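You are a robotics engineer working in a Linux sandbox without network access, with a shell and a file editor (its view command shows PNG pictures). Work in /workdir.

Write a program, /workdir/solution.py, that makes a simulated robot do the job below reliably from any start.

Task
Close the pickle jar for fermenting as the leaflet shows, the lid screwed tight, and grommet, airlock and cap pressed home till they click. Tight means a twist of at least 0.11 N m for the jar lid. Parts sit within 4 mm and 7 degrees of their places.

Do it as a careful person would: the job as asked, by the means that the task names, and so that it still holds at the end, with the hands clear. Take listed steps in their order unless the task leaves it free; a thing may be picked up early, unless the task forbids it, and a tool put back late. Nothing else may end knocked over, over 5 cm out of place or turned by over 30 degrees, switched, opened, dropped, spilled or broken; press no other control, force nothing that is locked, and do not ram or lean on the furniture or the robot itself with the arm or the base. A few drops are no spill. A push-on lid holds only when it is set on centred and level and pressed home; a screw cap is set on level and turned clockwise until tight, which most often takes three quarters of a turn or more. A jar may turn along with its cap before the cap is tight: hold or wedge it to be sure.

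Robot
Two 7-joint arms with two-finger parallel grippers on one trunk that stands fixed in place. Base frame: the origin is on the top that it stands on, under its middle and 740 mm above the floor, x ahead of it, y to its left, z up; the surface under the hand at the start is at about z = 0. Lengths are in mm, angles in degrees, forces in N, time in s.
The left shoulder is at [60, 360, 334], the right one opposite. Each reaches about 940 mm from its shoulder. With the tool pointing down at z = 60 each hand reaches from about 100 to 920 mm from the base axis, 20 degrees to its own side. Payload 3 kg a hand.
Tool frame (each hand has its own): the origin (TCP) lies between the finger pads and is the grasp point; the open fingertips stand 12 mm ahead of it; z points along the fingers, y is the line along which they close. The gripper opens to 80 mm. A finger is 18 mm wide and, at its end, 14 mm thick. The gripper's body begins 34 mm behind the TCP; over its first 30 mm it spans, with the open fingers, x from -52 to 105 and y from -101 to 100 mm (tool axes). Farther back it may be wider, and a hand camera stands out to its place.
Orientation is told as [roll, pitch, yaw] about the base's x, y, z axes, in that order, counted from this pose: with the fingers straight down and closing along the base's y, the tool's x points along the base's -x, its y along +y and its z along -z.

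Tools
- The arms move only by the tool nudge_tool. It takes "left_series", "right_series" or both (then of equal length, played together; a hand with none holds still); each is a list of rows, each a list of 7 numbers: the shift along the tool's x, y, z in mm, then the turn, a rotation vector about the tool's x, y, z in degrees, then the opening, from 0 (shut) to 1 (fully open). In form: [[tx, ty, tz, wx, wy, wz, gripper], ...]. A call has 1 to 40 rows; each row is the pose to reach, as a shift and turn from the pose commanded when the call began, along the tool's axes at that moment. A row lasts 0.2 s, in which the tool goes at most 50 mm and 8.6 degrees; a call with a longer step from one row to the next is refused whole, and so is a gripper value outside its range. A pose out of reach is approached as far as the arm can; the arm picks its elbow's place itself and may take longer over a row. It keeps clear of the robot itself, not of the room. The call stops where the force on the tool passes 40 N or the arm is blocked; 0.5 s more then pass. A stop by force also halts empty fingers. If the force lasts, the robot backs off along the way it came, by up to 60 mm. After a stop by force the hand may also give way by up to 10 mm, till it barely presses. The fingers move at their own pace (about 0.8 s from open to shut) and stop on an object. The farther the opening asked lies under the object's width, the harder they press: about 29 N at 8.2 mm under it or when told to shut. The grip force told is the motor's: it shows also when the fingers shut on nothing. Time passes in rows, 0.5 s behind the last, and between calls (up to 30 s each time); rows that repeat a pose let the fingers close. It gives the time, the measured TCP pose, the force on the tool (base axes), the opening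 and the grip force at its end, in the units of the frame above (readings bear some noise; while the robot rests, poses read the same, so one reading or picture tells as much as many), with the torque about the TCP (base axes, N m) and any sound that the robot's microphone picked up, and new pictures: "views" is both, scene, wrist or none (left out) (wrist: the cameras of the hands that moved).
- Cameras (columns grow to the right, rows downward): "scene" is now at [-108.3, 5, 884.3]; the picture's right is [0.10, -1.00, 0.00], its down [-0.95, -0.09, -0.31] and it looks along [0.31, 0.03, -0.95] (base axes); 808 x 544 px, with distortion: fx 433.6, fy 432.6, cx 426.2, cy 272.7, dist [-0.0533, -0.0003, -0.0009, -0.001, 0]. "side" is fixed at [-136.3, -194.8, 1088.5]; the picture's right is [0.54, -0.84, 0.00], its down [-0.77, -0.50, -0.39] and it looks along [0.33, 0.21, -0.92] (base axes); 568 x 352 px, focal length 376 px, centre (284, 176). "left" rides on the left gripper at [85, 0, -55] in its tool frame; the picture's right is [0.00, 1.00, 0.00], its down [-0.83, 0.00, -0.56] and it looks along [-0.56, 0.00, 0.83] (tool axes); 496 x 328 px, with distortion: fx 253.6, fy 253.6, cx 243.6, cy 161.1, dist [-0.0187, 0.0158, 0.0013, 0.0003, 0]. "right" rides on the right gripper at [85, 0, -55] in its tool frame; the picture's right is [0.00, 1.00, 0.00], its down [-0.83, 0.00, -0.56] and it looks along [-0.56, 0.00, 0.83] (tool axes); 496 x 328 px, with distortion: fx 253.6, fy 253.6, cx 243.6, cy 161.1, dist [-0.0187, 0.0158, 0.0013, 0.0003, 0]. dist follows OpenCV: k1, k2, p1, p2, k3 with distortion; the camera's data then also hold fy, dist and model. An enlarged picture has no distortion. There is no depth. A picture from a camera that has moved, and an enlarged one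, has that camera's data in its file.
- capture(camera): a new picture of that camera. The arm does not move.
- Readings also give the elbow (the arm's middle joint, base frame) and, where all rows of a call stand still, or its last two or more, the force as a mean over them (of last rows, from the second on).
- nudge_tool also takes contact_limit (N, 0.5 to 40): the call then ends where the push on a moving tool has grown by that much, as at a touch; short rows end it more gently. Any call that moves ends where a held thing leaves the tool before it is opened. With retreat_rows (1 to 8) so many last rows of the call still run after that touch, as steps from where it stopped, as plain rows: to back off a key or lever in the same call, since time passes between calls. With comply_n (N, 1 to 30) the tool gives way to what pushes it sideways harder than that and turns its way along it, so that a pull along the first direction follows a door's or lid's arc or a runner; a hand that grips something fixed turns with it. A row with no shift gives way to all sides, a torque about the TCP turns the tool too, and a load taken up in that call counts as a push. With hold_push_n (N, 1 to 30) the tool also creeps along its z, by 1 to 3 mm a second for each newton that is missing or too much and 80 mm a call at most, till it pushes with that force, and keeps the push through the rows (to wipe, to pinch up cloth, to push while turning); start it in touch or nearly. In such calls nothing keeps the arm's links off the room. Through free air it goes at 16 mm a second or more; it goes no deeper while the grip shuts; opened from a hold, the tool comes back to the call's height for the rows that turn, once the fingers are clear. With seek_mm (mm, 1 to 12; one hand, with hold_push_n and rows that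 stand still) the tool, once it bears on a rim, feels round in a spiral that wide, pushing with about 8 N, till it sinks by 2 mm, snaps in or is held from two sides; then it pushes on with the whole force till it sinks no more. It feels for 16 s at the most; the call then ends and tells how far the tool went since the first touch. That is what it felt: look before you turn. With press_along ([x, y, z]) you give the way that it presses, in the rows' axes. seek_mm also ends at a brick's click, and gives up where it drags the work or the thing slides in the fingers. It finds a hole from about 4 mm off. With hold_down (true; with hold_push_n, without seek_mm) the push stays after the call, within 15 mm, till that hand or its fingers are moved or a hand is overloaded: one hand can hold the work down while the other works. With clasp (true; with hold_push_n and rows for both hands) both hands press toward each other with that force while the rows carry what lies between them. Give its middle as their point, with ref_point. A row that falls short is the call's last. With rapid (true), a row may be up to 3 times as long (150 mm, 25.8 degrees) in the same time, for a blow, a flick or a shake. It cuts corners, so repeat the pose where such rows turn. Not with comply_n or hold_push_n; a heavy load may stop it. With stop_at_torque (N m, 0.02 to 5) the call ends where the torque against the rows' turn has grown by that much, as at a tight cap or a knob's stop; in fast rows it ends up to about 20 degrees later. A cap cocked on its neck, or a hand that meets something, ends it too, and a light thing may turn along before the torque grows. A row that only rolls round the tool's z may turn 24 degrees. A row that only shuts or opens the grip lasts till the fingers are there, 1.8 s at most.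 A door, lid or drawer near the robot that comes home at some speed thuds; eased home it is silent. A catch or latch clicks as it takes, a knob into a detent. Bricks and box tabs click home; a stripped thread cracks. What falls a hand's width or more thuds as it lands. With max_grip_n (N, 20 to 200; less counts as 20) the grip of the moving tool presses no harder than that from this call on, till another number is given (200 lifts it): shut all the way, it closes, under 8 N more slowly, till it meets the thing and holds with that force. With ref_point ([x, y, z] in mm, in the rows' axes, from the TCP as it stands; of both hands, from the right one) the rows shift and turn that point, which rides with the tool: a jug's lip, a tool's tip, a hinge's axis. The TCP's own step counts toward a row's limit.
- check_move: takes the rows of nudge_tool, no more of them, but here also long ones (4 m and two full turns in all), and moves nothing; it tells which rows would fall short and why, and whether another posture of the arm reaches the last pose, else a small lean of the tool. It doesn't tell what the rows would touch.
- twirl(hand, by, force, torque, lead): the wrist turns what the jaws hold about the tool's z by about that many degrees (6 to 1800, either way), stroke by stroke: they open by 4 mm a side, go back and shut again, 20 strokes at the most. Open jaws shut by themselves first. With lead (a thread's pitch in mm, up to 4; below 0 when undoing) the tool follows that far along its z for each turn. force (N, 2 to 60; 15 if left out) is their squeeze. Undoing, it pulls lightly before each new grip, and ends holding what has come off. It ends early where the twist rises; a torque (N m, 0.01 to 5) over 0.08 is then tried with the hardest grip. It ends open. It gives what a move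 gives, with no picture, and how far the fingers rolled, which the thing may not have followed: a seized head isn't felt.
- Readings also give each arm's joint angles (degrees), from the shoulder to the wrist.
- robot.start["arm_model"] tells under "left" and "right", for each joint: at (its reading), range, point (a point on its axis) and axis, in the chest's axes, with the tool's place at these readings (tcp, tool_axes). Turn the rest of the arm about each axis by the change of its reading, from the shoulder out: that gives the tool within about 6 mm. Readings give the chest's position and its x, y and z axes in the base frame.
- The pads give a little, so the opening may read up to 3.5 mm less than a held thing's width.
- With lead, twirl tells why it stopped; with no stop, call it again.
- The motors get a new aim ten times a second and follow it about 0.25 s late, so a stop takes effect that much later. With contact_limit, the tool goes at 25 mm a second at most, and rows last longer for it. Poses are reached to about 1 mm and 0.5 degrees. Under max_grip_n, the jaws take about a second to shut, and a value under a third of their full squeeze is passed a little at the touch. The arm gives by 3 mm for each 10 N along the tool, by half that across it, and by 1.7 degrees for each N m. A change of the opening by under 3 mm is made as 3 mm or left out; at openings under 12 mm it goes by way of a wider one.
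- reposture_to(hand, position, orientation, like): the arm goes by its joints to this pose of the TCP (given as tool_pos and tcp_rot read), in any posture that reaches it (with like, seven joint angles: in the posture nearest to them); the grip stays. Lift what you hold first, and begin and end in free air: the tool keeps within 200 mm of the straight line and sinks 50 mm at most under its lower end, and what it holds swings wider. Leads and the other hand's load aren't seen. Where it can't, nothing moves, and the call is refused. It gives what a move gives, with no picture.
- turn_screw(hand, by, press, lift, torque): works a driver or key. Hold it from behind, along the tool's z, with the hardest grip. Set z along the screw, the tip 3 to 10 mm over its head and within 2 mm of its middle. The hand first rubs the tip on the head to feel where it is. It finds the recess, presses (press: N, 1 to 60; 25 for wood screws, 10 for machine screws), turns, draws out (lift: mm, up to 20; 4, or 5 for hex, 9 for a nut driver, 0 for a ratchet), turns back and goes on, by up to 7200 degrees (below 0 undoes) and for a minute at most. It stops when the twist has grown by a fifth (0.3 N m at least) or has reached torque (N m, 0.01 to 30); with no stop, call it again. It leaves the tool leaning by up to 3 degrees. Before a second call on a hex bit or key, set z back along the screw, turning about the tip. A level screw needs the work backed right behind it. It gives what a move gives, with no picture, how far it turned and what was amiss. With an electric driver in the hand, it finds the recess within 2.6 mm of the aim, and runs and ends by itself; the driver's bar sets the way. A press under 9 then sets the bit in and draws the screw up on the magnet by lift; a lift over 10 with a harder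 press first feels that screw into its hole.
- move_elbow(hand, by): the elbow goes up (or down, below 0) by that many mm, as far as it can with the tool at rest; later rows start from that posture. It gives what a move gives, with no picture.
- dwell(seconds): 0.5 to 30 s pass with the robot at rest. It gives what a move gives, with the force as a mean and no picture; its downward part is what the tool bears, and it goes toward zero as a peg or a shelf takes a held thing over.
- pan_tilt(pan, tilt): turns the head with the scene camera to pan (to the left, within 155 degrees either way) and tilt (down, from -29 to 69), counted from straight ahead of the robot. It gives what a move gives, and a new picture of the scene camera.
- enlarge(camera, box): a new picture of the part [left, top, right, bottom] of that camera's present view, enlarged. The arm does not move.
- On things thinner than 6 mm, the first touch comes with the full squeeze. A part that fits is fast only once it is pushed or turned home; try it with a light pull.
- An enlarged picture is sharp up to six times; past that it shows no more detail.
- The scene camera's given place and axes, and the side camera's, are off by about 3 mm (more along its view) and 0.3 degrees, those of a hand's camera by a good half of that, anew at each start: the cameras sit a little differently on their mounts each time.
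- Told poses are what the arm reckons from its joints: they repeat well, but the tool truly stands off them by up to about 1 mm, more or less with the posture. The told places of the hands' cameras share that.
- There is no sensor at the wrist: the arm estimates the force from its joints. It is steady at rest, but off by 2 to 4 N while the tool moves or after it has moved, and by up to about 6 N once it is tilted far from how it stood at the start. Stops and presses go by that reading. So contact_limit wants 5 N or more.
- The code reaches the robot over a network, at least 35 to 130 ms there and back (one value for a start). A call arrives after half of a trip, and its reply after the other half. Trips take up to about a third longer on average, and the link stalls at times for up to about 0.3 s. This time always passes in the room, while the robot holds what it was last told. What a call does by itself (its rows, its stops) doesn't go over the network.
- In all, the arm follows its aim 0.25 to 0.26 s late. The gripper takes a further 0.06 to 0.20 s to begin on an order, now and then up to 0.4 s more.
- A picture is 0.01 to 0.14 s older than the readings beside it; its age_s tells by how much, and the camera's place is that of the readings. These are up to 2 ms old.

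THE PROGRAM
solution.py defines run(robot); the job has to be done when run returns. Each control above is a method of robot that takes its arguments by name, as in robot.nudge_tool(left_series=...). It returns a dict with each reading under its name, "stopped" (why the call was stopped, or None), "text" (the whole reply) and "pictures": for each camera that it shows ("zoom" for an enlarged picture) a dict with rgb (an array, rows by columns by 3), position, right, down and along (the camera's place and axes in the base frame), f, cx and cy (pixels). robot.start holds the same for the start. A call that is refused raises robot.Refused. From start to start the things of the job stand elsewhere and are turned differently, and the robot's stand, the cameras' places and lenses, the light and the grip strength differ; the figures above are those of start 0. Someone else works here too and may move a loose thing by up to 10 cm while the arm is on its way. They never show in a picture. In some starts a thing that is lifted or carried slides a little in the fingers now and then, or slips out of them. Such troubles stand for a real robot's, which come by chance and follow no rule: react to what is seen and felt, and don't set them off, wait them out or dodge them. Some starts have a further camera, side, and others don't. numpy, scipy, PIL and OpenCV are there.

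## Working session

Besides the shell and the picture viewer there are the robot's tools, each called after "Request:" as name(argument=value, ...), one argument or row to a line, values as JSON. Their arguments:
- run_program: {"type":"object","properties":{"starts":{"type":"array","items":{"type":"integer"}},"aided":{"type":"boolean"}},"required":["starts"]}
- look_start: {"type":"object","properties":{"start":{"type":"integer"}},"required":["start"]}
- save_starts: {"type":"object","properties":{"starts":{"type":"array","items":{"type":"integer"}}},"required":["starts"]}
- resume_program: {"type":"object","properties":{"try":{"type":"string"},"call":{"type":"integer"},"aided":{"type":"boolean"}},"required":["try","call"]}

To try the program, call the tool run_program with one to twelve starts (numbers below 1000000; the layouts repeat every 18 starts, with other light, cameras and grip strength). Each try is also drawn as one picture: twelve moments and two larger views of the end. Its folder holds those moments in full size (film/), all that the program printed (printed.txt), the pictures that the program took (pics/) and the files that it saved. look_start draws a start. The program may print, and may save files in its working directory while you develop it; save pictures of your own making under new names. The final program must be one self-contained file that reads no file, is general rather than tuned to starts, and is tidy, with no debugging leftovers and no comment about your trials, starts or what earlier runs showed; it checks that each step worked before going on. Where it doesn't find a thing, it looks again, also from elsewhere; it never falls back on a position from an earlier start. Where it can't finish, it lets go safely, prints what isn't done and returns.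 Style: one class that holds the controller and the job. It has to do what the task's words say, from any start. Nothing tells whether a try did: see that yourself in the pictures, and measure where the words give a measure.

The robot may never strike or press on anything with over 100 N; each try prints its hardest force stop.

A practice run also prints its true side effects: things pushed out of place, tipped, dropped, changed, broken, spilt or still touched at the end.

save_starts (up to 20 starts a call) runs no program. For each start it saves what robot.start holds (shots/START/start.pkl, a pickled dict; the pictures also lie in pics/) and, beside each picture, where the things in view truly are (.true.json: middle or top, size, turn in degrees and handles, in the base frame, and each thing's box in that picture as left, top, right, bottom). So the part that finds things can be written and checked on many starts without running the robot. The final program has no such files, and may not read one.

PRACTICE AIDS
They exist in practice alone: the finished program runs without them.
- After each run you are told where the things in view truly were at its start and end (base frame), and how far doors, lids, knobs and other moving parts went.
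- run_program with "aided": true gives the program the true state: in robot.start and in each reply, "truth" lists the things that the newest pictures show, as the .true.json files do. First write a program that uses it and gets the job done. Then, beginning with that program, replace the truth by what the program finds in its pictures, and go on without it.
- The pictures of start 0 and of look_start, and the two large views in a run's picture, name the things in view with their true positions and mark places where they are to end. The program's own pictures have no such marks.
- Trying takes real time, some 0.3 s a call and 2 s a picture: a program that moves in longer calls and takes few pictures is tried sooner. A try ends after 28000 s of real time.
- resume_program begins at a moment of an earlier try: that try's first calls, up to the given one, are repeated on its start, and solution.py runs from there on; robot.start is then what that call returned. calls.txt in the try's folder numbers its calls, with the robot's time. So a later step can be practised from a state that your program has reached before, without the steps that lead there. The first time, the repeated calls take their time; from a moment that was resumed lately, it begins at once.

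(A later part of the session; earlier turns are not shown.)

```bash
cd /workdir && cat src/c_kin.py src/d_move.py
```

```text
    # ------------------------------------------------------------------ arm model

    @staticmethod
    def rotation(roll, pitch, yaw):
        """The tool's axes for an orientation as the robot tells it."""
        return Rotation.from_euler("xyz", [roll, pitch, yaw], degrees=True).as_matrix() @ TOOL_DOWN

    @staticmethod
    def beads(start, end, radius):
        """A capsule as a row of balls, each x, y, z, radius."""
        count = 2 + int(np.linalg.norm(np.subtract(end, start)) / (0.8 * radius))
        return np.c_[np.linspace(start, end, count), np.full(count, radius)]

    def frames(self, joints):
        """The frames of the right arm's base, links and tool for each row of joint angles."""
        angles = np.radians(np.atleast_2d(joints) * JOINT_SIGN + JOINT_ZERO)
        frames = np.tile(np.eye(4), (len(angles), 9, 1, 1))
        frames[:, 0, :3, 3] = self.shoulder
        for i, (offset, length, twist) in enumerate(LINKS):
            c, s = np.cos(angles[:, i]), np.sin(angles[:, i])
            ct, st = np.cos(np.radians(twist)), np.sin(np.radians(twist))
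            link = frames[:, i + 1].copy()
            link[:, :3, 0] = np.c_[c, s * ct, s * st]
            link[:, :3, 1] = np.c_[-s, c * ct, c * st]
            link[:, :3, 2:] = [[0, offset], [-st, -length * st], [ct, length * ct]]
            frames[:, i + 1] = frames[:, i] @ link
        frames[:, 8] = frames[:, 7] @ [[-1, 0, 0, 0], [0, -1, 0, 0], [0, 0, 1, WRIST_TO_TCP], [0, 0, 0, 1]]
        return frames

    def tool_pose(self, hand, joints):
        """The tool's place and axes at these joint angles."""
        tool, flip = self.frames(joints)[0, 8], MIRROR[hand]
        return tool[:3, 3] * flip, tool[:3, :3] * np.outer(flip, flip)

    def follow(self, hand, joints, places, axes, rounds):
        """Brings each posture to its pose by least joint motion, as the robot does, and tells which arrive."""
        flip = MIRROR[hand]
        joints, places, axes = np.array(joints, float), places * flip, axes * np.outer(flip, flip)
        for _ in range(rounds):
            frames = self.frames(joints)
            tool = frames[:, 8]
            hinges = frames[:, 1:8, :3, 2] * JOINT_SIGN[:, None]
            levers = (tool[:, None, :3, 3] - frames[:, 1:8, :3, 3]) / 1000
            jacobian = np.concatenate([np.cross(hinges, levers), hinges], axis=2)
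            turn = Rotation.from_matrix(axes @ tool[:, :3, :3].transpose(0, 2, 1)).as_rotvec()
            error = np.c_[(places - tool[:, :3, 3]) / 1000, turn]
            gram = jacobian.transpose(0, 2, 1) @ jacobian + 1e-5 * np.eye(6)
            step = (jacobian @ np.linalg.solve(gram, error[..., None]))[..., 0]
            joints += np.degrees(step / np.maximum(1, np.abs(step).max(axis=1, keepdims=True) / 0.35))
        return joints, np.linalg.norm(error, axis=1) < 0.004

    def bulk(self, hand, joints):
        """The centres of the balls that stand for the arm, for each row of joint angles."""
        frames = self.frames(joints)[:, self.ball_frame]
        return (np.einsum("nbij,bj->nbi", frames[..., :3, :3], self.balls[:, :3]) + frames[..., :3, 3]) * MIRROR[hand]

    @staticmethod
    def gap(centres, radii, others, other_radii):
        """The least gap between two sets of balls, for each posture."""
        squares = (centres ** 2).sum(-1)[..., None] + (others ** 2).sum(-1)[..., None, :]
        squares = squares - 2 * centres @ np.swapaxes(others, -1, -2)
        return (np.sqrt(np.maximum(squares, 0)) - radii[:, None] - other_radii).min(axis=(1, 2))

    def room_gap(self, centres, radii, ignore=()):
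        """The least gap between balls and the things on the table, for each posture."""
        gaps = np.full(centres.shape[:2], 1000.0)
        for name, (place, axis) in self.things.items():
            if name in ignore:
                continue
            offset = centres - place
            radius, height = self.extent(name)
            along = offset @ axis
            across = np.linalg.norm(offset - along[..., None] * axis, axis=-1) - radius
            beyond = np.abs(along - height / 2) - height / 2
            gaps = np.minimum(gaps, np.hypot(np.maximum(across, 0), np.maximum(beyond, 0)))
        if self.leaflet is not None:
            x, y, heading = self.leaflet
            local = np.abs((centres - [x, y, 0]) @ Rotation.from_euler("z", heading, degrees=True).as_matrix()
                           - [0, 0, LEAFLET[2] / 2])
            local[..., 1] += 0.2 * np.clip(centres[..., 2], 0, LEAFLET[2])
            gaps = np.minimum(gaps, np.linalg.norm(np.maximum(local - np.divide(LEAFLET, 2), 0), axis=-1))
        return (gaps - radii).min(axis=1)

    def fixed_gap(self, centres, radii, ignore):
        """The least gap between balls and all that stands still: the arms' feet, the mast and the things."""
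        feet = np.hypot(centres[..., 0] - self.shoulder[0], np.abs(centres[..., 1]) + self.shoulder[1])
        feet = np.hypot(np.maximum(feet - FOOT_KEEP_OUT[0], 0), np.maximum(centres[..., 2] - FOOT_KEEP_OUT[1], 0))
        return np.min([(feet - radii).min(axis=1) * 2, self.gap(centres, radii, self.mast[:, :3], self.mast[:, 3]),
                       self.room_gap(centres, radii, ignore)], axis=0)

    def link_gap(self, hand, joints):
        """How far each posture keeps the links from the things, the arm off the table and the elbow from straight."""
        centres, radii, frame = self.bulk(hand, joints), self.balls[:, 3], self.ball_frame
        links = (frame >= 3) & (frame < 8)
        gap = self.room_gap(centres[:, links], radii[links])
        return np.min([np.maximum(gap - POSTURE_DOUBT, (gap - 5) / 3), joints[:, 3] - LEAST_BEND,
                       2 * (centres[..., 2] - radii)[:, frame >= 3].min(axis=1) - 6], axis=0)

    def clearance(self, hand, joints, other_joints, ignore=()):
        """How much room each posture leaves: to the joints' ends, the robot itself and the things about."""
        centres, radii, frame = self.bulk(hand, joints), self.balls[:, 3], self.ball_frame
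        other = self.bulk(self.other(hand), other_joints)[0]
        moving, far, near = frame >= 3, frame >= 6, frame <= 2
        padded = radii + np.take(KEEP_OUT, frame)
        between = np.minimum(centres[..., 0] - RAILINGS[0], RAILINGS[1] - centres[..., 0])
        margin = np.minimum(joints - self.joint_range[:, 0], self.joint_range[:, 1] - joints).min(axis=1)
        return np.min([
            4 * margin - 8,
            self.gap(centres[:, moving], radii[moving], other, padded),
            self.gap(centres[:, far], radii[far], centres[:, near], padded[near]),
            self.gap(centres[:, frame == 8], radii[frame == 8], centres[:, frame == 5], radii[frame == 5]) + 15,
            self.fixed_gap(centres[:, moving], radii[moving], ignore),
            self.link_gap(hand, joints),
            (centres[:, moving, 0] - radii[moving]).min(axis=1) - REAR_LIMIT + 20,
            (np.maximum(between, centres[..., 2] - RAILING_HEIGHT) - radii)[:, moving].min(axis=1),
            *(3 * np.abs(joints - dead_end)[:, :4].max(axis=1) - 24 for dead_end in self.dead_ends[hand]),
        ], axis=0)

    def load_gap(self, hand, joints, load, shifts, ignore):
        """How much room a part has, shifted so far from its pose, while the arm carries it in each posture."""
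        name, place, axis = load
        points = self.surface(name, place, axis)[::3] + shifts[:, None]
        radii, arm = np.zeros(points.shape[1]), self.ball_frame <= 4
        return np.min([self.gap(points, radii, self.bulk(hand, joints)[:, arm], self.balls[arm, 3]),
                       self.gap(points, radii, self.mast[:, :3], self.mast[:, 3]),
                       self.room_gap(points, radii, ignore) + 5], axis=0)

    @staticmethod
    def finger_balls(opening):
        return np.array([[x, side * (opening / 2 + 7 + flare), z, 7]
                         for side in (-1, 1) for x in (-3, 3) for z, flare in ((6, 0), (-8, 1), (-22, 8))])

    def hand_gap(self, places, axes, opening, ignore):
        """The room that the hand alone, with its fingers so far open, has at each pose."""
        body, fingers = ((places[:, None] + np.einsum("nij,bj->nbi", axes, balls[:, :3]), balls[:, 3])
                         for balls in (self.balls[self.ball_frame == 8], self.finger_balls(opening)))
        return np.min([self.fixed_gap(*fingers, ignore), self.fixed_gap(*body, set(ignore) - {"block"}),
                       2 * (body[0][..., 2] - body[1]).min(axis=1) - 6], axis=0)

    def postures(self, hand, places, axes):
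        """Several postures for each pose, with the elbow in different places, and the pose that each reaches."""
        swivels = np.arange(-90, 91, 30)
        index = np.repeat(np.arange(len(places)), len(swivels))
        reach = places[index] * MIRROR[hand] - self.shoulder
        bearing = np.degrees(np.arctan2(reach[:, 1], reach[:, 0]))
        yaw = np.degrees(np.arctan2(-axes[index, 0, 1], axes[index, 1, 1])) * MIRROR[hand][1]
        joints = np.tile([0.0, 25, 0, 125, 0, 30, 0], (len(index), 1))
        joints[:, 2] = np.tile(swivels, len(places))
        joints[:, 0], joints[:, 4], joints[:, 6] = bearing - joints[:, 2], -joints[:, 2] / 2, bearing - yaw
        joints, reached = self.follow(hand, joints, places[index], axes[index], 25)
        middle = self.joint_range.mean(axis=1)
        joints = (joints - middle + 180) % 360 - 180 + middle
        reached &= ((joints > self.joint_range[:, 0]) & (joints < self.joint_range[:, 1])).all(axis=1)
        return joints[reached], index[reached]

    def plan(self, hands, options, opening=0.0, ignore=(), load=None, wrist_spare=0.0):
        """Ranks ways of reaching one of the options (place, axes, cost, way out) from travel height.

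        Each plan names the hand, its posture at the top of the approach and how the other arm is parked.
        """
        places, axes, costs, ways_out = (np.array(column) for column in zip(*options))
        # Each further attempt favours other options, so that it sees and takes things from another side.
        costs = costs + np.random.default_rng(self.attempt).uniform(0, 12 * bool(self.attempt), len(costs))
        spare = self.hand_gap(places, axes, opening, ignore)
        usable = np.argsort(costs - np.minimum(spare, AMPLE) + 1e3 * (spare <= 0))[:min(150, (spare > 0).sum())]
        plans = []
        for hand in hands if len(usable) else ():
            joints, index = self.postures(hand, places[usable], axes[usable])
            wrist = np.abs(joints[:, 6] - self.joint_range[6].mean())
            joints, index, wrist = (a[wrist < 160 - wrist_spare] for a in (joints, usable[index], wrist))
            for heading in PARK_HEADINGS if len(index) else ():
                effort = costs[index] + 0.03 * np.abs(joints[:, 4]) + 0.01 * wrist
                effort = effort + (0 if self.parked[self.other(hand)] == heading else 3)
                room = np.minimum(self.clearance(hand, joints, np.array([-heading, *PARKED]), ignore), spare[index])
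                best = np.argsort(effort - np.minimum(room, AMPLE) + 1e3 * (room <= 0))[:min(14, (room > 0).sum())]
                if len(best):
                    plans += self.trace(hand, heading, joints[best], places[index[best]], axes[index[best]],
                                        ways_out[index[best]], room[best], effort[best], ignore, load)
        return sorted(plans, key=lambda plan: -plan["score"])

    def trace(self, hand, heading, joints, places, axes, ways_out, room, effort, ignore, load):
        """Follows each posture from its pose back up to travel height, straight or slanting."""
        slants = np.array([[0, 0, 0], [110, 0, 0], [0, 110, 0], [0, -110, 0], [-80, 0, 0]])
        pick = np.repeat(np.arange(len(joints)), len(slants))
        slants = np.tile(slants, (len(joints), 1))
        joints, places, axes, room = joints[pick], places[pick], axes[pick], room[pick]
        lifts, hovers = places + LIFT * UP, places + ways_out[pick]
        tops = hovers + slants
        tops[:, 2] = np.maximum(hovers[:, 2], TRAVEL_HEIGHT)
        parked = np.array([-heading, *PARKED])
        for stops in np.r_[np.linspace(lifts, hovers, 3), np.linspace(hovers, tops, 9)[1:]]:
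            joints, reached = self.follow(hand, joints, stops, axes, 3)
            room = np.where(reached, np.minimum(room, self.clearance(hand, joints, parked, ignore)), -1)
            if load:
                room = np.minimum(room, self.load_gap(hand, joints, load, stops - places, ignore))
        scores = np.minimum(room, AMPLE) - effort[pick] - 0.02 * np.linalg.norm(slants, axis=1)
        return [dict(hand=hand, park=heading, joints=joints[i], top=tops[i], hover=hovers[i], place=places[i],
                     axes=axes[i], room=room[i], score=scores[i]) for i in np.flatnonzero(room > 0)]

    # ------------------------------------------------------------------ motion

    def call(self, control, **arguments):
        """Runs one of the robot's controls and keeps its readings, and whether a part was heard to click or pop."""
        reply = getattr(self.robot, control)(**arguments)
        if "time" in reply and "left_tool_pos" in reply:
            self.reading = reply
        heard = " ".join(line for line in reply["text"].splitlines() if line.startswith("heard"))
        self.clicked |= "snap" in heard
        self.doubts += "pop" in heard
        return reply

    def pose(self, hand):
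        return np.array(self.reading[hand + "_tool_pos"]), self.rotation(*self.reading[hand + "_tcp_rot"])

    def joints(self, hand):
        return np.array(self.reading[hand + "_joint angles"])

    def row(self, hand, place, axes):
        """The shift and turn, along the tool's axes, that lead from the present pose to this one."""
        here, present = self.pose(hand)
        return np.r_[present.T @ (place - here), Rotation.from_matrix(present.T @ axes).as_rotvec(degrees=True)]

    def play(self, hand, rows, **options):
        """Plays rows of shift and turn at the present opening and gives the reason for a stop, if any."""
        series = [[*map(float, row), self.opening[hand] / FULL_OPENING] for row in rows]
        return self.call("nudge_tool", **{hand + "_series": series}, **options)["stopped"]

    def glide(self, hand, place, axes, pace=30.0, **options):
        """Goes in a straight line, easing in and out, and gives the reason for a stop, if any."""
        row = self.row(hand, place, axes)
        count = int(min(36, np.ceil(max(np.linalg.norm(row[:3]) / pace, np.linalg.norm(row[3:]) / 7, 1))))
        shares = np.linspace(0, 1, count + 1)[1:] if count < 4 else np.r_[np.arange(0.5, count) / count, 1]
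        return self.play(hand, np.outer(shares, row), **options)

    def move(self, hand, place, axes, pace=30.0, within=3.0, **options):
        """Goes to a pose through free air and makes sure that the tool is there."""
        for _ in range(4):
            miss = self.row(hand, place, axes)
            distance = np.linalg.norm(miss[:3])
            if distance < within and np.linalg.norm(miss[3:]) < max(within / 2, 0.5):
                return
            aim = place if distance > 2 else place + 0.35 * (self.pose(hand)[0] - place)
            stopped = self.glide(hand, aim, axes, pace, **options)
            if stopped:
                break
        if stopped or np.linalg.norm(self.pose(hand)[0] - place) > max(within, 3):
            raise self.blocked(hand, stopped)

    def blocked(self, hand, stopped):
        """Notes the arm's posture as one to plan round, and gives the error to raise."""
        self.dead_ends[hand].append(self.joints(hand))
        return RuntimeError(f"the {hand} hand does not get where it should ({stopped or 'out of reach'})")

    def grip(self, hand, opening, force=FULL_SQUEEZE):
        """Sets the fingers and waits for them; they shut gently, so as to jolt nothing, and only then squeeze."""
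        self.opening[hand] = float(np.clip(opening, 0, FULL_OPENING))
        self.play(hand, np.zeros((1 if opening else 3, 6)), max_grip_n=LIGHT_SQUEEZE)
        if not opening and force > LIGHT_SQUEEZE:
            self.play(hand, np.zeros((2, 6)), max_grip_n=force)

    def pinch(self, hand, name):
        """Grips a part on the jar, so slowly that a finger which touches first gives the jar no jolt."""
        width = PARTS[name].width
        openings = np.linspace(min(self.opening[hand], width + 9), width - 3, 20) / FULL_OPENING
        self.call("nudge_tool", **{hand + "_series": np.outer(openings, np.eye(7)[6]).tolist()}, max_grip_n=LIGHT_SQUEEZE)
        self.grip(hand, 0, PARTS[name].squeeze)

    def reposture(self, hand, joints):
        """Swings the arm, high above the table, into this posture."""
        place, axes = self.tool_pose(hand, joints)
        angles = Rotation.from_matrix(axes @ TOOL_DOWN).as_euler("xyz", degrees=True)
        try:
            stopped = self.call("reposture_to", hand=hand, position=place.tolist(), orientation=angles.tolist(),
                                like=np.asarray(joints, float).tolist())["stopped"]
        except self.robot.Refused:
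            return False
        if stopped:
            raise RuntimeError(f"the {hand} arm was stopped on its way: {stopped}")
        return np.linalg.norm(self.pose(hand)[0] - place) < 10

    def rise(self, hand):
        """Takes the hand back up to travel height by the way that it came."""
        while self.way_back[hand]:
            place, axes = self.way_back[hand].pop()
            if place[2] > self.pose(hand)[0][2] - 2:
                self.move(hand, place, axes, pace=40, within=8)
        place, axes = self.pose(hand)
        if place[2] < TRAVEL_HEIGHT - 15:
            self.move(hand, np.r_[place[:2], TRAVEL_HEIGHT], axes, within=8)

    def park(self, hand, heading):
        """Folds an arm up out of the other's way, facing that many degrees outward."""
        if self.parked[hand] != heading:
            self.rise(hand)
            self.parked[hand] = heading if self.reposture(hand, np.array([-heading, *PARKED])) else None
        return self.parked[hand] == heading

    def approach(self, plans):
        """Brings a hand to the top of the first plan whose way down the robot finds clear, and gives that plan."""
        distinct = []
        for plan in plans:
            if len(distinct) < 8 and not any(plan["park"] == known["park"]
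                                             and np.abs(plan["joints"] - known["joints"]).max() < 8 for known in distinct):
                distinct.append(plan)
        for detour in (False, True):
            for plan in distinct[:4] if detour else distinct:
                hand = plan["hand"]
                self.rise(hand)
                if self.park(self.other(hand), plan["park"]) and (not detour or self.park(hand, PARK_HEADINGS[0])):
                    self.parked[hand] = None
                    if self.reposture(hand, plan["joints"]) and self.reachable(hand, self.waypoints(plan), plan["axes"]):
                        self.way_back[hand] = [(plan["top"], plan["axes"])]
                        return plan
        return None

    @staticmethod
    def waypoints(plan):
        return [plan["hover"], plan["place"] + LIFT * UP, plan["place"]]

    def way_clear(self, hand, places, axes):
        """Whether the arm, as it will move from its present posture, stays clear on its way through these places."""
        corners, postures = [self.pose(hand)[0], *places], [self.joints(hand)[None]]
        for start, end in zip(corners, corners[1:]):
            for stop in np.linspace(start, end, 2 + int(np.linalg.norm(end - start) / 10))[1:]:
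                postures.append(self.follow(hand, postures[-1], stop[None], axes[None], 3)[0])
        return self.link_gap(hand, np.vstack(postures)).min() > -0.5

    def reachable(self, hand, places, axes):
        """Whether the robot can take the hand through these places."""
        rows = [[*map(float, self.row(hand, place, axes)), self.opening[hand] / FULL_OPENING] for place in places]
        return (self.way_clear(hand, places, axes)
                and "fall short" not in self.call("check_move", **{hand + "_series": rows})["text"])

    def descend(self, hand, place, axes, **options):
        """Moves to a lower pose and notes it for the way back."""
        self.move(hand, place, axes, **options)
        self.way_back[hand].append((np.array(place), axes))
```

```bash
cd /workdir && cat src/h_job.py
```

```text
    # ------------------------------------------------------------------ taking and setting down

    def jar_hands(self, name):
        """The hands that can put this part on the jar from straight above."""
        part = PARTS[name]
        place, way_out = self.seat(name) + part.grasp * UP, (self.stack_top() + 55 - part.seat) * UP
        options = [(place, self.rotation(0, 0, yaw), 0, way_out) for yaw in range(-180, 180, 15)]
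        return [hand for hand in HANDS if self.plan([hand], options, part.opening, ["jar"] + self.stack)]

    @staticmethod
    def angle(one, another):
        return np.degrees(np.arccos(np.clip(one @ another, -1, 1)))

    def grasps(self, name, place, axis, tilts, offsets, step):
        """Poses of the tool from which a part can be gripped; those that point at its top cost least."""
        standing, options = self.angle(axis, UP) < 1, []
        for tilt in tilts:
            overhang = 12 * np.cos(np.radians(tilt)) + 9 * np.sin(np.radians(abs(tilt)))
            point = place + (PARTS[name].grasp - 12 + overhang) * UP
            if not standing:
                bulk, point = place + np.outer(TUMBLERS[name], axis)
                point[2] = max(point[2], self.floor(bulk) + 2 + overhang)
            for yaw in np.degrees(np.arctan2(axis[1], axis[0])) + np.arange(-180, 180, step):
                axes = self.rotation(0, tilt, yaw)
                ahead, cost = self.unit(axes[:, 2] * [1, 1, 0]), self.angle(-axes[:, 2], axis) * (0.1 if standing else 3)
                if abs(axes[:, 1] @ axis) < 0.02:
                    options += [(point - offset * ahead, axes, cost + offset, 35 * (UP - axes[:, 2])) for offset in offsets]
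        return options

    def beside(self, name):
        """The things that the hand has to come close to when it takes this part."""
        apart = np.linalg.norm((self.things[name][0] - self.things.get("block", [np.inf])[0])[:2])
        return (name, "block") if apart < self.extent("block")[0] + self.extent(name)[0] else (name,)

    def reach_for(self, name):
        """Brings a hand above a part, as upright as there is room for, and gives its plan."""
        handy, standing = self.jar_hands(name), self.angle(self.things[name][1], UP) < 1
        choices = list(product((5, 0), GRASP_TIERS if standing else FALLEN_TIERS, (True, False)))
        if name == "airlock":
            # It cannot be stood on the table for the other hand to take.
            choices.sort(key=lambda choice: not choice[2])
        for least_room, tier, direct in choices:
            plans = self.plan([hand for hand in HANDS if (hand in handy) == direct],
                              self.grasps(name, *self.things[name], *tier), PARTS[name].opening,
                              self.beside(name), (name, *self.things[name]))
            plan = self.approach([plan for plan in plans if plan["room"] > least_room])
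            if plan:
                return plan
        raise RuntimeError(f"no hand can reach the {name}")

    def hover_over(self, name):
        """Brings the open fingers just above a part that two looks show at rest; gives the hand and where to grip."""
        for _ in range(5):
            plan, expected = self.reach_for(name), self.things[name][0]
            hand, axes = plan["hand"], plan["axes"]
            self.grip(hand, PARTS[name].opening)
            if self.glance(hand):
                continue
            self.descend(hand, plan["hover"], axes)
            if self.glance(hand):
                continue
            found, quality = self.pinpoint(hand, name, 20)
            place = plan["place"] + found - expected
            if quality > FITS:
                self.note(name, found)
                if (self.hand_gap(place[None], axes[None], PARTS[name].opening, self.beside(name))[0] <= 0
                        or not self.reachable(hand, [place + LIFT * UP, place], axes)):
                    continue
                self.descend(hand, place + LIFT * UP, axes, within=0.8)
                again, quality = self.pinpoint(hand, name, 5)
                if quality > FITS and np.linalg.norm(again - found) < 4:
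                    return hand, place + (again - found) / 2, axes
                self.move(hand, plan["hover"], axes)
            if not self.glance(hand) and quality <= FITS:
                break
        raise RuntimeError(f"the {name} does not stand where it was seen")

    def pick_up(self, name):
        """Grips a part and lifts it a little; if it slides in the fingers, it is put back."""
        hand, place, axes = self.hover_over(name)
        stopped = self.glide(hand, place, axes, pace=5, contact_limit=8)
        if self.pose(hand)[0][2] > place[2] + 3:
            raise self.blocked(hand, stopped)
        self.stray, self.lost_over_jar = name if name in TUMBLERS else None, None
        self.grip(hand, 0, PARTS[name].squeeze)
        foot, axis = self.things.pop(name)
        tool, axes = self.pose(hand)
        self.held = (hand, name, (foot - tool) @ axes * [1, 0, 1], self.unit(axis @ axes * [1, 0, 1]))
        self.check_held()
        self.move(hand, tool + LIFT * UP, axes, pace=8)
        self.measure_held()
        if self.held_part()[1][2] < foot[2] + LIFT - 8:
            self.lower(foot[2] - 1)
            self.let_go(hand)
            self.things[name] = (foot, axis)
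            raise RuntimeError(f"the {name} slides in the {hand} hand")

    def upright(self, axes, lean=0.0):
        """The tool's axes, turned as little as will set the held part upright, or leaning by so many degrees."""
        axis = axes @ self.held[3]
        goal = np.cos(np.radians(lean)) * UP + np.sin(np.radians(lean)) * self.unit((axis - 0.05 * axes[:, 0]) * [1, 1, 0])
        return Rotation.align_vectors([goal], [axis])[0].as_matrix() @ axes

    def carry_to(self, foot, lift, ignore=(), wrist_spare=0.0, lean=0.0):
        """Carries the held part till its foot is so far above this place; tells whether it got there."""
        hand, name, offset, _ = self.held
        turns = [self.upright(self.rotation(0, 0, yaw), lean) for yaw in range(-180, 180, 15)]
        options = [(foot - axes @ offset, axes, 0, lift * UP) for axes in turns]
        request = ([hand], options, PARTS[name].opening, ignore, (name, foot, UP))
        plan = self.approach(self.plan(*request, wrist_spare) or self.plan(*request))
        if plan and not self.glance(hand):
            self.descend(hand, plan["hover"], plan["axes"])
            return True
        return False

    def bring_foot(self, foot, within, lean=0.0):
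        """Sets the held part upright with its foot at this place."""
        hand, name, offset, _ = self.held
        axes = self.upright(self.pose(hand)[1], lean)
        if not self.way_clear(hand, [foot - axes @ offset], axes):
            raise RuntimeError(f"the {hand} arm has no room to set the {name} upright")
        self.move(hand, foot - axes @ offset, axes, pace=5, within=within, contact_limit=8)

    def lower(self, height, force=6.0):
        """Lowers the held part till its foot is at this height or it touches, and gives the height that it is at."""
        hand = self.held[0]
        place, axes = self.pose(hand)
        self.glide(hand, place + (height - self.held_part()[1][2]) * UP, axes, pace=2, contact_limit=force)
        self.check_held()
        return self.held_part()[1][2]

    def push(self, hand):
        """How hard the hand presses downward."""
        return self.reading[hand + "_force"][2]

    def let_go(self, hand, clear=LIFT):
        """Takes the load off what the hand holds, opens the fingers a little and lifts them clear."""
        place, axes = self.pose(hand)
        if self.push(hand) > 7:
            self.glide(hand, place + ARM_GIVE * (self.push(hand) - 4) * UP, axes, pace=3)
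        self.grip(hand, self.reading[hand + "_width"] + PARTS[self.held[1]].release)
        self.held = None
        self.move(hand, place + clear * UP, axes, pace=12)

    def free_spots(self, name):
        """A few roomy places on the bare table, if possible where a hand that reaches the jar could take the part."""
        ground = self.ground(TABLE_MIDDLE, TABLE_SPANS, 20)
        wood = np.max([self.layer(view, "wood", ground, 0)[..., 2] for view in self.views], axis=0)
        spots = ground[self.average(wood, np.ones((7, 7))) > 0.85]
        room = np.minimum(self.fixed_gap(spots[:, None] + 20 * UP, np.array([90.0]), ()), RAILINGS[1] - 140 - spots[:, 0])
        far = np.linalg.norm(spots - self.things["jar"][0], axis=1) + np.abs(spots[:, 1])
        spots = spots[np.argsort(far - 4 * np.minimum(room, 80) + 1e4 * (room < -20))][:min(60, (room >= -20).sum()):4]
        handy, found = self.jar_hands(name) or HANDS, []
        for spot in spots:
            plans = len(found) < 5 and self.plan(handy, self.grasps(name, spot, UP, *GRASP_TIERS[0]), PARTS[name].opening)
            found += [spot] if plans and plans[0]["room"] > 12 else []
        return found or list(spots[:5])

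    def set_down(self):
        """Puts the held part on a free spot: standing if the hand can manage that, else on its side or as it is held."""
        hand, name, _, axis = self.held
        spots, leans = self.free_spots(name), STANDING_LEANS * (name != "airlock")
        for lean in leans + (*LYING_LEANS, self.angle(axis, -UP)) * (name in TUMBLERS):
            rest = -self.surface(name, 0 * UP, Rotation.from_euler("y", lean, degrees=True).apply(UP))[:, 2].min()
            for spot in spots:
                if self.carry_to(spot + (rest + 2) * UP, 65, lean=lean):
                    self.measure_held(strict=False)
                    self.bring_foot(spot + (rest + 18) * UP, 2, lean)
                    self.lower(rest - 1.5)
                    foot, axis = self.held_part()[1:]
                    self.things[name] = (foot * [1, 1, 0], UP) if lean in leans else (foot, axis)
                    self.let_go(hand, 45)
                    return
        raise RuntimeError(f"there is no free spot for the {name}")

    def held_squarely(self):
        """Whether the held part can go onto the jar as it is gripped."""
        hand, name, offset, axis = self.held
        centred = np.linalg.norm(np.cross(offset, axis)) < (4 if PARTS[name].slant < 10 else 12)
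        return centred and self.angle(axis, -UP) < PARTS[name].slant and hand in self.jar_hands(name)

    def fetch(self, name):
        """Takes a part, and sets it down to take it anew till it can go onto the jar as it is held; gives the hand."""
        for _ in range(4):
            if not self.held:
                self.pick_up(name)
            if self.held_squarely():
                return self.held[0]
            self.set_down()
            place, axis = self.things[name]
            if name in TUMBLERS and not self.locate(name, place + TUMBLERS[name][0] * axis):
                raise RuntimeError(f"the {name} has not stayed where it was put down")
        raise RuntimeError(f"the {name} cannot be taken the right way up")

    # ------------------------------------------------------------------ mounting

    def stack_top(self):
        return max(self.things[name][0][2] + self.extent(name)[1] for name in ["jar"] + self.stack)

    def seat(self, name):
        return np.r_[self.things[PARTS[name].base][0][:2], PARTS[name].seat]

    def sight(self, hand, name, span):
        """Measures anew where a thing of the jar's stack stands."""
        place, quality = self.pinpoint(hand, name, span)
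        if quality < FITS:
            raise RuntimeError(f"the {name} does not stand where it was seen")
        self.note(name, place)

    def line_up(self):
        """Carries the held part to the jar and lines it up, by sight, just above what it goes onto."""
        hand, name = self.held[:2]
        top = self.stack_top()
        # The camera of a slanting hand sees the jar only from lower down.
        hover = top + (55 if self.angle(self.held[3], -UP) < 30 else 28)
        for _ in range(3):
            if self.carry_to(self.seat(name), hover - PARTS[name].seat, ["jar"] + self.stack, 85 * (name == "lid")):
                break
        else:
            raise RuntimeError(f"the {name} cannot be brought to the jar")
        self.measure_held()
        self.sight(hand, self.vessel(), 30)
        # From a camera that is tilted up, the held part hides all but the lid.
        base = self.vessel() if self.pose(hand)[1][2, 0] > 0.2 else PARTS[name].base
        for height, within in ((top + 30, 2), (top + 14, 1)):
            self.bring_foot(np.r_[self.seat(name)[:2], height], within)
            self.sight(hand, base, 9 if base == "press" else 4)
        self.measure_held()

    def bear(self, hand, anchor, depth):
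        """Presses so much deeper and steers the tool back over the anchor, as the arm gives sideways under load."""
        place, axes = self.pose(hand)
        self.glide(hand, np.r_[anchor[:2], place[2] - depth], axes)

    def press_home(self, hand):
        """Presses down step by step till it clicks or the full push has been held for a moment, and eases off."""
        anchor, rest = self.pose(hand)[0], self.push(hand)
        for _ in range(24):
            if self.clicked or self.push(hand) > FULL_PUSH - 2:
                break
            if self.push(hand) < rest + 4:
                anchor = self.pose(hand)[0]
            self.bear(hand, anchor, np.clip(ARM_GIVE * (FULL_PUSH - self.push(hand)), 1, 1.8))
        if not self.clicked:
            self.call("dwell", seconds=1.0)
        for _ in range(10):
            if self.push(hand) > max(rest, 0) + 5:
                self.bear(hand, anchor, -1.8)

    def roll_range(self, hand):
        """How far the tool can roll anticlockwise and clockwise where it is."""
        place, axes = self.pose(hand)
        other = self.joints(self.other(hand))
        reach = []
        for sense in (-1, 1):
            joints, angle = self.joints(hand)[None], 0
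            while angle < STROKE:
                turned = axes @ Rotation.from_euler("z", sense * (angle + 10), degrees=True).as_matrix()
                joints, reached = self.follow(hand, joints, place[None], turned[None], 3)
                if not reached[0] or self.clearance(hand, joints, other, ["jar"] + self.stack)[0] < 6:
                    break
                angle += 10
            reach.append(angle)
        return reach

    def twist(self, hand, home, end):
        """Turns the gripped lid clockwise, pressing on it, till the tool is rolled so far; tells if it resisted twice."""
        resisted = False
        for _ in range(8):
            angle = end - Rotation.from_matrix(home.T @ self.pose(hand)[1]).as_rotvec(degrees=True)[2]
            if angle < 5:
                break
            angle, effort = (min(angle, 25), 1.3) if resisted else (min(angle, STROKE), 1)
            rolls = np.r_[np.zeros(5), np.linspace(0, angle, int(np.ceil(angle / 4.3)) + 1)[1:]]
            stopped = self.play(hand, np.outer(rolls, np.eye(6)[5]), comply_n=SIDE_PUSH,
                                hold_push_n=effort * STROKE_PUSH, stop_at_torque=effort * TIGHT_TORQUE)
            if stopped and resisted:
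                return True
            resisted = bool(stopped)
        return False

    def grip_boss(self, hand, name, axes, above):
        """Grips the weight or the lid on the jar by its boss, with the tool rolled so and that much higher than usual."""
        place = self.things[name][0]
        tool = np.r_[place[:2], max(place[2], PARTS[name].seat) + PARTS[name].grasp + above]
        self.move(hand, tool + 12 * UP, axes, within=0.8)
        self.glide(hand, tool, axes, pace=5, contact_limit=8)
        self.pinch(hand, name)
        self.held = (hand, name, (place - self.pose(hand)[0]) @ axes * [0, 0, 1], -UP)
        self.check_held()

    def centre_weight(self, hand):
        """Slides the weight, and the press with it, to the middle of the jar if it is not there."""
        hover, axes = self.pose(hand)
        for _ in range(3):
            self.sight(hand, "jar", 4)
            self.things["weight"] = (self.pinpoint(hand, "weight", 9)[0], UP)
            miss = (self.things["jar"][0] - self.things["weight"][0]) * [1, 1, 0]
            if np.linalg.norm(miss) < OFF_CENTRE:
                return
            self.grip(hand, PARTS["weight"].width + PARTS["weight"].release)
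            self.grip_boss(hand, "weight", axes, 6)
            self.move(hand, self.pose(hand)[0] + miss, axes, pace=1, within=0.6, contact_limit=8)
            self.let_go(hand)
            self.move(hand, hover, axes)
        raise RuntimeError("the weight does not lie in the middle of the jar")

    def screw_lid(self, hand):
        """Screws the lid on stroke by stroke, pressing so that the jar stays, till it is down and resists twice."""
        home = self.pose(hand)[1]
        back, ahead = self.roll_range(hand)
        start, tight = home @ Rotation.from_euler("z", -back, degrees=True).as_matrix(), False
        for _ in range(2 + int(1300 / max(back + ahead, 60))):
            if not self.held:
                for axes in [home] if tight else [home, start]:
                    self.move(hand, self.pose(hand)[0], axes)
                self.note("lid", self.pinpoint(hand, "lid", 5, rise=5)[0])
                if tight and self.things["lid"][0][2] < PARTS["lid"].seat + 2.5:
                    return
                self.grip_boss(hand, "lid", start, 1.5)
            tight = self.twist(hand, home, ahead)
            self.things["lid"] = (np.r_[self.seat("lid")[:2], self.held_part()[1][2]], UP)
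            self.let_go(hand)
        raise RuntimeError("the lid does not get tight")

    def insert(self, name):
        """Lines the held part up and lowers it into its place, feeling round if it lands on the rim."""
        hand, part = self.held[0], PARTS[name]
        self.line_up()
        self.clicked, axes = False, self.pose(hand)[1]
        lowest = part.seat + LID_THREAD * (name == "lid")
        if name == "bell":
            fingertips = self.pose(hand)[0][2] - np.abs(axes[2]) @ [11, 0, 12]
            lowest = self.stack_top() + 4 + self.held_part()[1][2] - fingertips
        across = np.array([np.cross(axes[:, 1], UP), axes[:, 1] * [1, 1, 0]])
        for shift in FEELING:
            self.bring_foot(np.r_[self.seat(name)[:2], self.stack_top() + 3] + shift @ across, 0.5)
            short = self.lower(lowest - 2) - lowest
            if short < part.leeway:
                return
            self.bring_foot(self.held_part()[1] + 5 * UP, 2)
        raise RuntimeError(f"the {name} stops {short:.0f} mm above its place")

    def over_stack(self, name):
        """Brings a free hand straight above a part on the jar and gives that hand."""
        top = self.stack_top()
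        place = np.r_[self.seat(name)[:2], min(top, TUG_HEIGHTS["airlock"])]
        options = [(place, self.rotation(0, 0, yaw), 0, (top + 55 - place[2]) * UP) for yaw in range(-180, 180, 30)]
        plan = self.approach(self.plan(HANDS, options, ignore=["jar"] + self.stack, wrist_spare=85 * (name == "lid")))
        if not plan:
            raise RuntimeError(f"no hand can reach the {name} on the jar")
        self.grip(plan["hand"], PARTS[name].opening)
        self.descend(plan["hand"], plan["hover"], plan["axes"])
        self.sight(plan["hand"], self.vessel(), 20)
        return plan["hand"]

    def tamp(self, name):
        """Presses a push fit home from above with the fingertips; gives the hand."""
        hand, leeway = self.over_stack(name), PARTS[name].leeway
        hover, axes = self.pose(hand)
        self.inspect(hand, name, leeway + 2)
        place = self.seat(name) + (self.extent(name)[1] + 12) * UP
        self.grip(hand, 14 * (name == "airlock"))
        self.move(hand, place + (leeway + 5) * UP, axes, pace=8, within=0.8, contact_limit=8)
        self.clicked = False
        self.glide(hand, place - 4 * UP, axes, pace=2, contact_limit=6)
        self.press_home(hand)
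        self.move(hand, hover, axes, pace=12)
        self.grip(hand, PARTS[name].opening)
        return hand

    def tug(self, name):
        """Tells whether a part holds under a light pull; a loose airlock is pressed home again in the same grip."""
        hand, doubts = self.over_stack(name), self.doubts
        hover, axes = self.pose(hand)
        self.move(hand, np.r_[self.seat(name)[:2], self.stack_top() + 22], axes, within=0.8)
        self.sight(hand, self.stack[-1], 4)
        self.move(hand, np.r_[self.seat(name)[:2], TUG_HEIGHTS[name]], axes, pace=5, within=0.6, contact_limit=8)
        self.pinch(hand, name)
        place = self.pose(hand)[0]
        self.bear(hand, place, -1)
        stays = self.pose(hand)[0][2] < place[2] + 0.5 and self.doubts == doubts
        self.bear(hand, place, 1)
        if name == "airlock" and not stays:
            self.clicked = False
            self.press_home(hand)
        self.grip(hand, PARTS["cap"].opening)
        self.move(hand, hover, axes, pace=12)
        return stays and self.doubts == doubts

    def secure(self, name):
        """Presses home whatever has come loose, till this part holds and with it all the push fits below it."""
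        for _ in range(4):
            if self.tug(name):
                self.clicked, self.doubts = True, 0
                return
            if name == "cap" and self.tug("airlock"):
                self.tamp(name)
        raise RuntimeError(f"the {name} does not hold")

    def inspect(self, hand, name, within=6.0):
        """Makes sure, in a close-up, that a part sits in its place."""
        self.things[name] = (self.seat(name), UP)
        place, quality = self.pinpoint(hand, name, 5, rise=within + 1, trust=TRUST)
        if quality < FITS or abs(place[2] - PARTS[name].seat) > within:
            raise RuntimeError(f"the {name} does not sit in its place")

    def put_on(self, name):
        """Takes a part and puts it in its place on the jar; of the lid it keeps hold. Gives the hand."""
        hand = self.fetch(name)
        self.insert(name)
        # Grommet and cap are pressed only once they are let go: snapping home in the grip, they would jerk the jar.
        if name == "airlock":
            self.press_home(hand)
        self.things[name] = (self.seat(name), UP)
        self.stack.append(name)
        if name != "lid":
            self.let_go(hand, 50)
        return hand

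    def mount(self, name):
        """Puts a part on the jar unless it is there already, makes it fast and checks that."""
        hand = self.over_stack(name) if name in self.stack else self.put_on(name)
        if name == "lid":
            self.screw_lid(hand)
        if name in PUSH_FITS and not self.clicked:
            hand = self.tamp(name)
        self.inspect(hand, name)
        if name == "weight":
            self.centre_weight(hand)
        if name in PUSH_FITS and not self.clicked:
            if name == "grommet" and self.attempt < 2:
                raise RuntimeError("the grommet has not clicked home")
            self.doubts += 1
        if name in TUG_HEIGHTS and self.doubts:
            self.secure(name)

    def back_away(self):
        """Takes both hands up to travel height, with a held part unless it is on the jar."""
        if self.held:
            with suppress(RuntimeError):
                self.check_held()
        if self.held and self.held[1] in self.stack:
            self.let_go(self.held[0])
        for hand in HANDS:
            if not (self.held and self.held[0] == hand) and self.opening[hand] == 0:
                self.grip(hand, self.reading[hand + "_width"] + 20)
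            self.rise(hand)

    def recover(self, name):
        """Backs away after a mishap and looks where things are now."""
        self.back_away()
        if self.held and self.attempt > 2:
            self.set_down()
        if name in TUMBLERS and self.attempt > 1:
            self.stray = name
        if name == self.lost_over_jar and name not in self.stack and (name in TUMBLERS or not self.on_table(name)):
            # It may have fallen into its place.
            self.things[name], self.clicked = (self.seat(name), UP), False
            self.stack.append(name)
        self.survey([self.vessel()] + [name] * (name in self.loose()))
        if name == self.stray and not self.held:
            if self.find_stray(name):
                self.stack = self.done.copy()
            elif name not in self.stack:
                raise RuntimeError(f"the {name} was not found again")

    def persevere(self, name):
        """Mounts a part, in several attempts if need be."""
        for attempt in range(ATTEMPTS):
            self.attempt = attempt
            try:
                if attempt:
                    self.recover(name)
                return self.mount(name)
            except (RuntimeError, self.robot.Refused):
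                if attempt == ATTEMPTS - 1:
                    raise

    def retire(self):
        """Sets down what is still held and takes the hands clear."""
        for _ in range(3):
            with suppress(RuntimeError, self.robot.Refused):
                self.back_away()
                if not self.held:
                    return
                self.set_down()

    def run(self):
        """Does the job, or as much of it as it can, and tells what is left."""
        try:
            for hand in HANDS:
                self.calibrate(hand, self.robot.start["pictures"][hand])
            self.survey(SLICES)
            for name in PARTS:
                self.persevere(name)
                self.done.append(name)
            print("The jar is closed: " + ", ".join(self.done) + " are in their places.")
        except (RuntimeError, self.robot.Refused) as trouble:
            print(f"Stopped, because {trouble}. Not done: " + ", ".join(name for name in PARTS if name not in self.done))
        self.retire()
```

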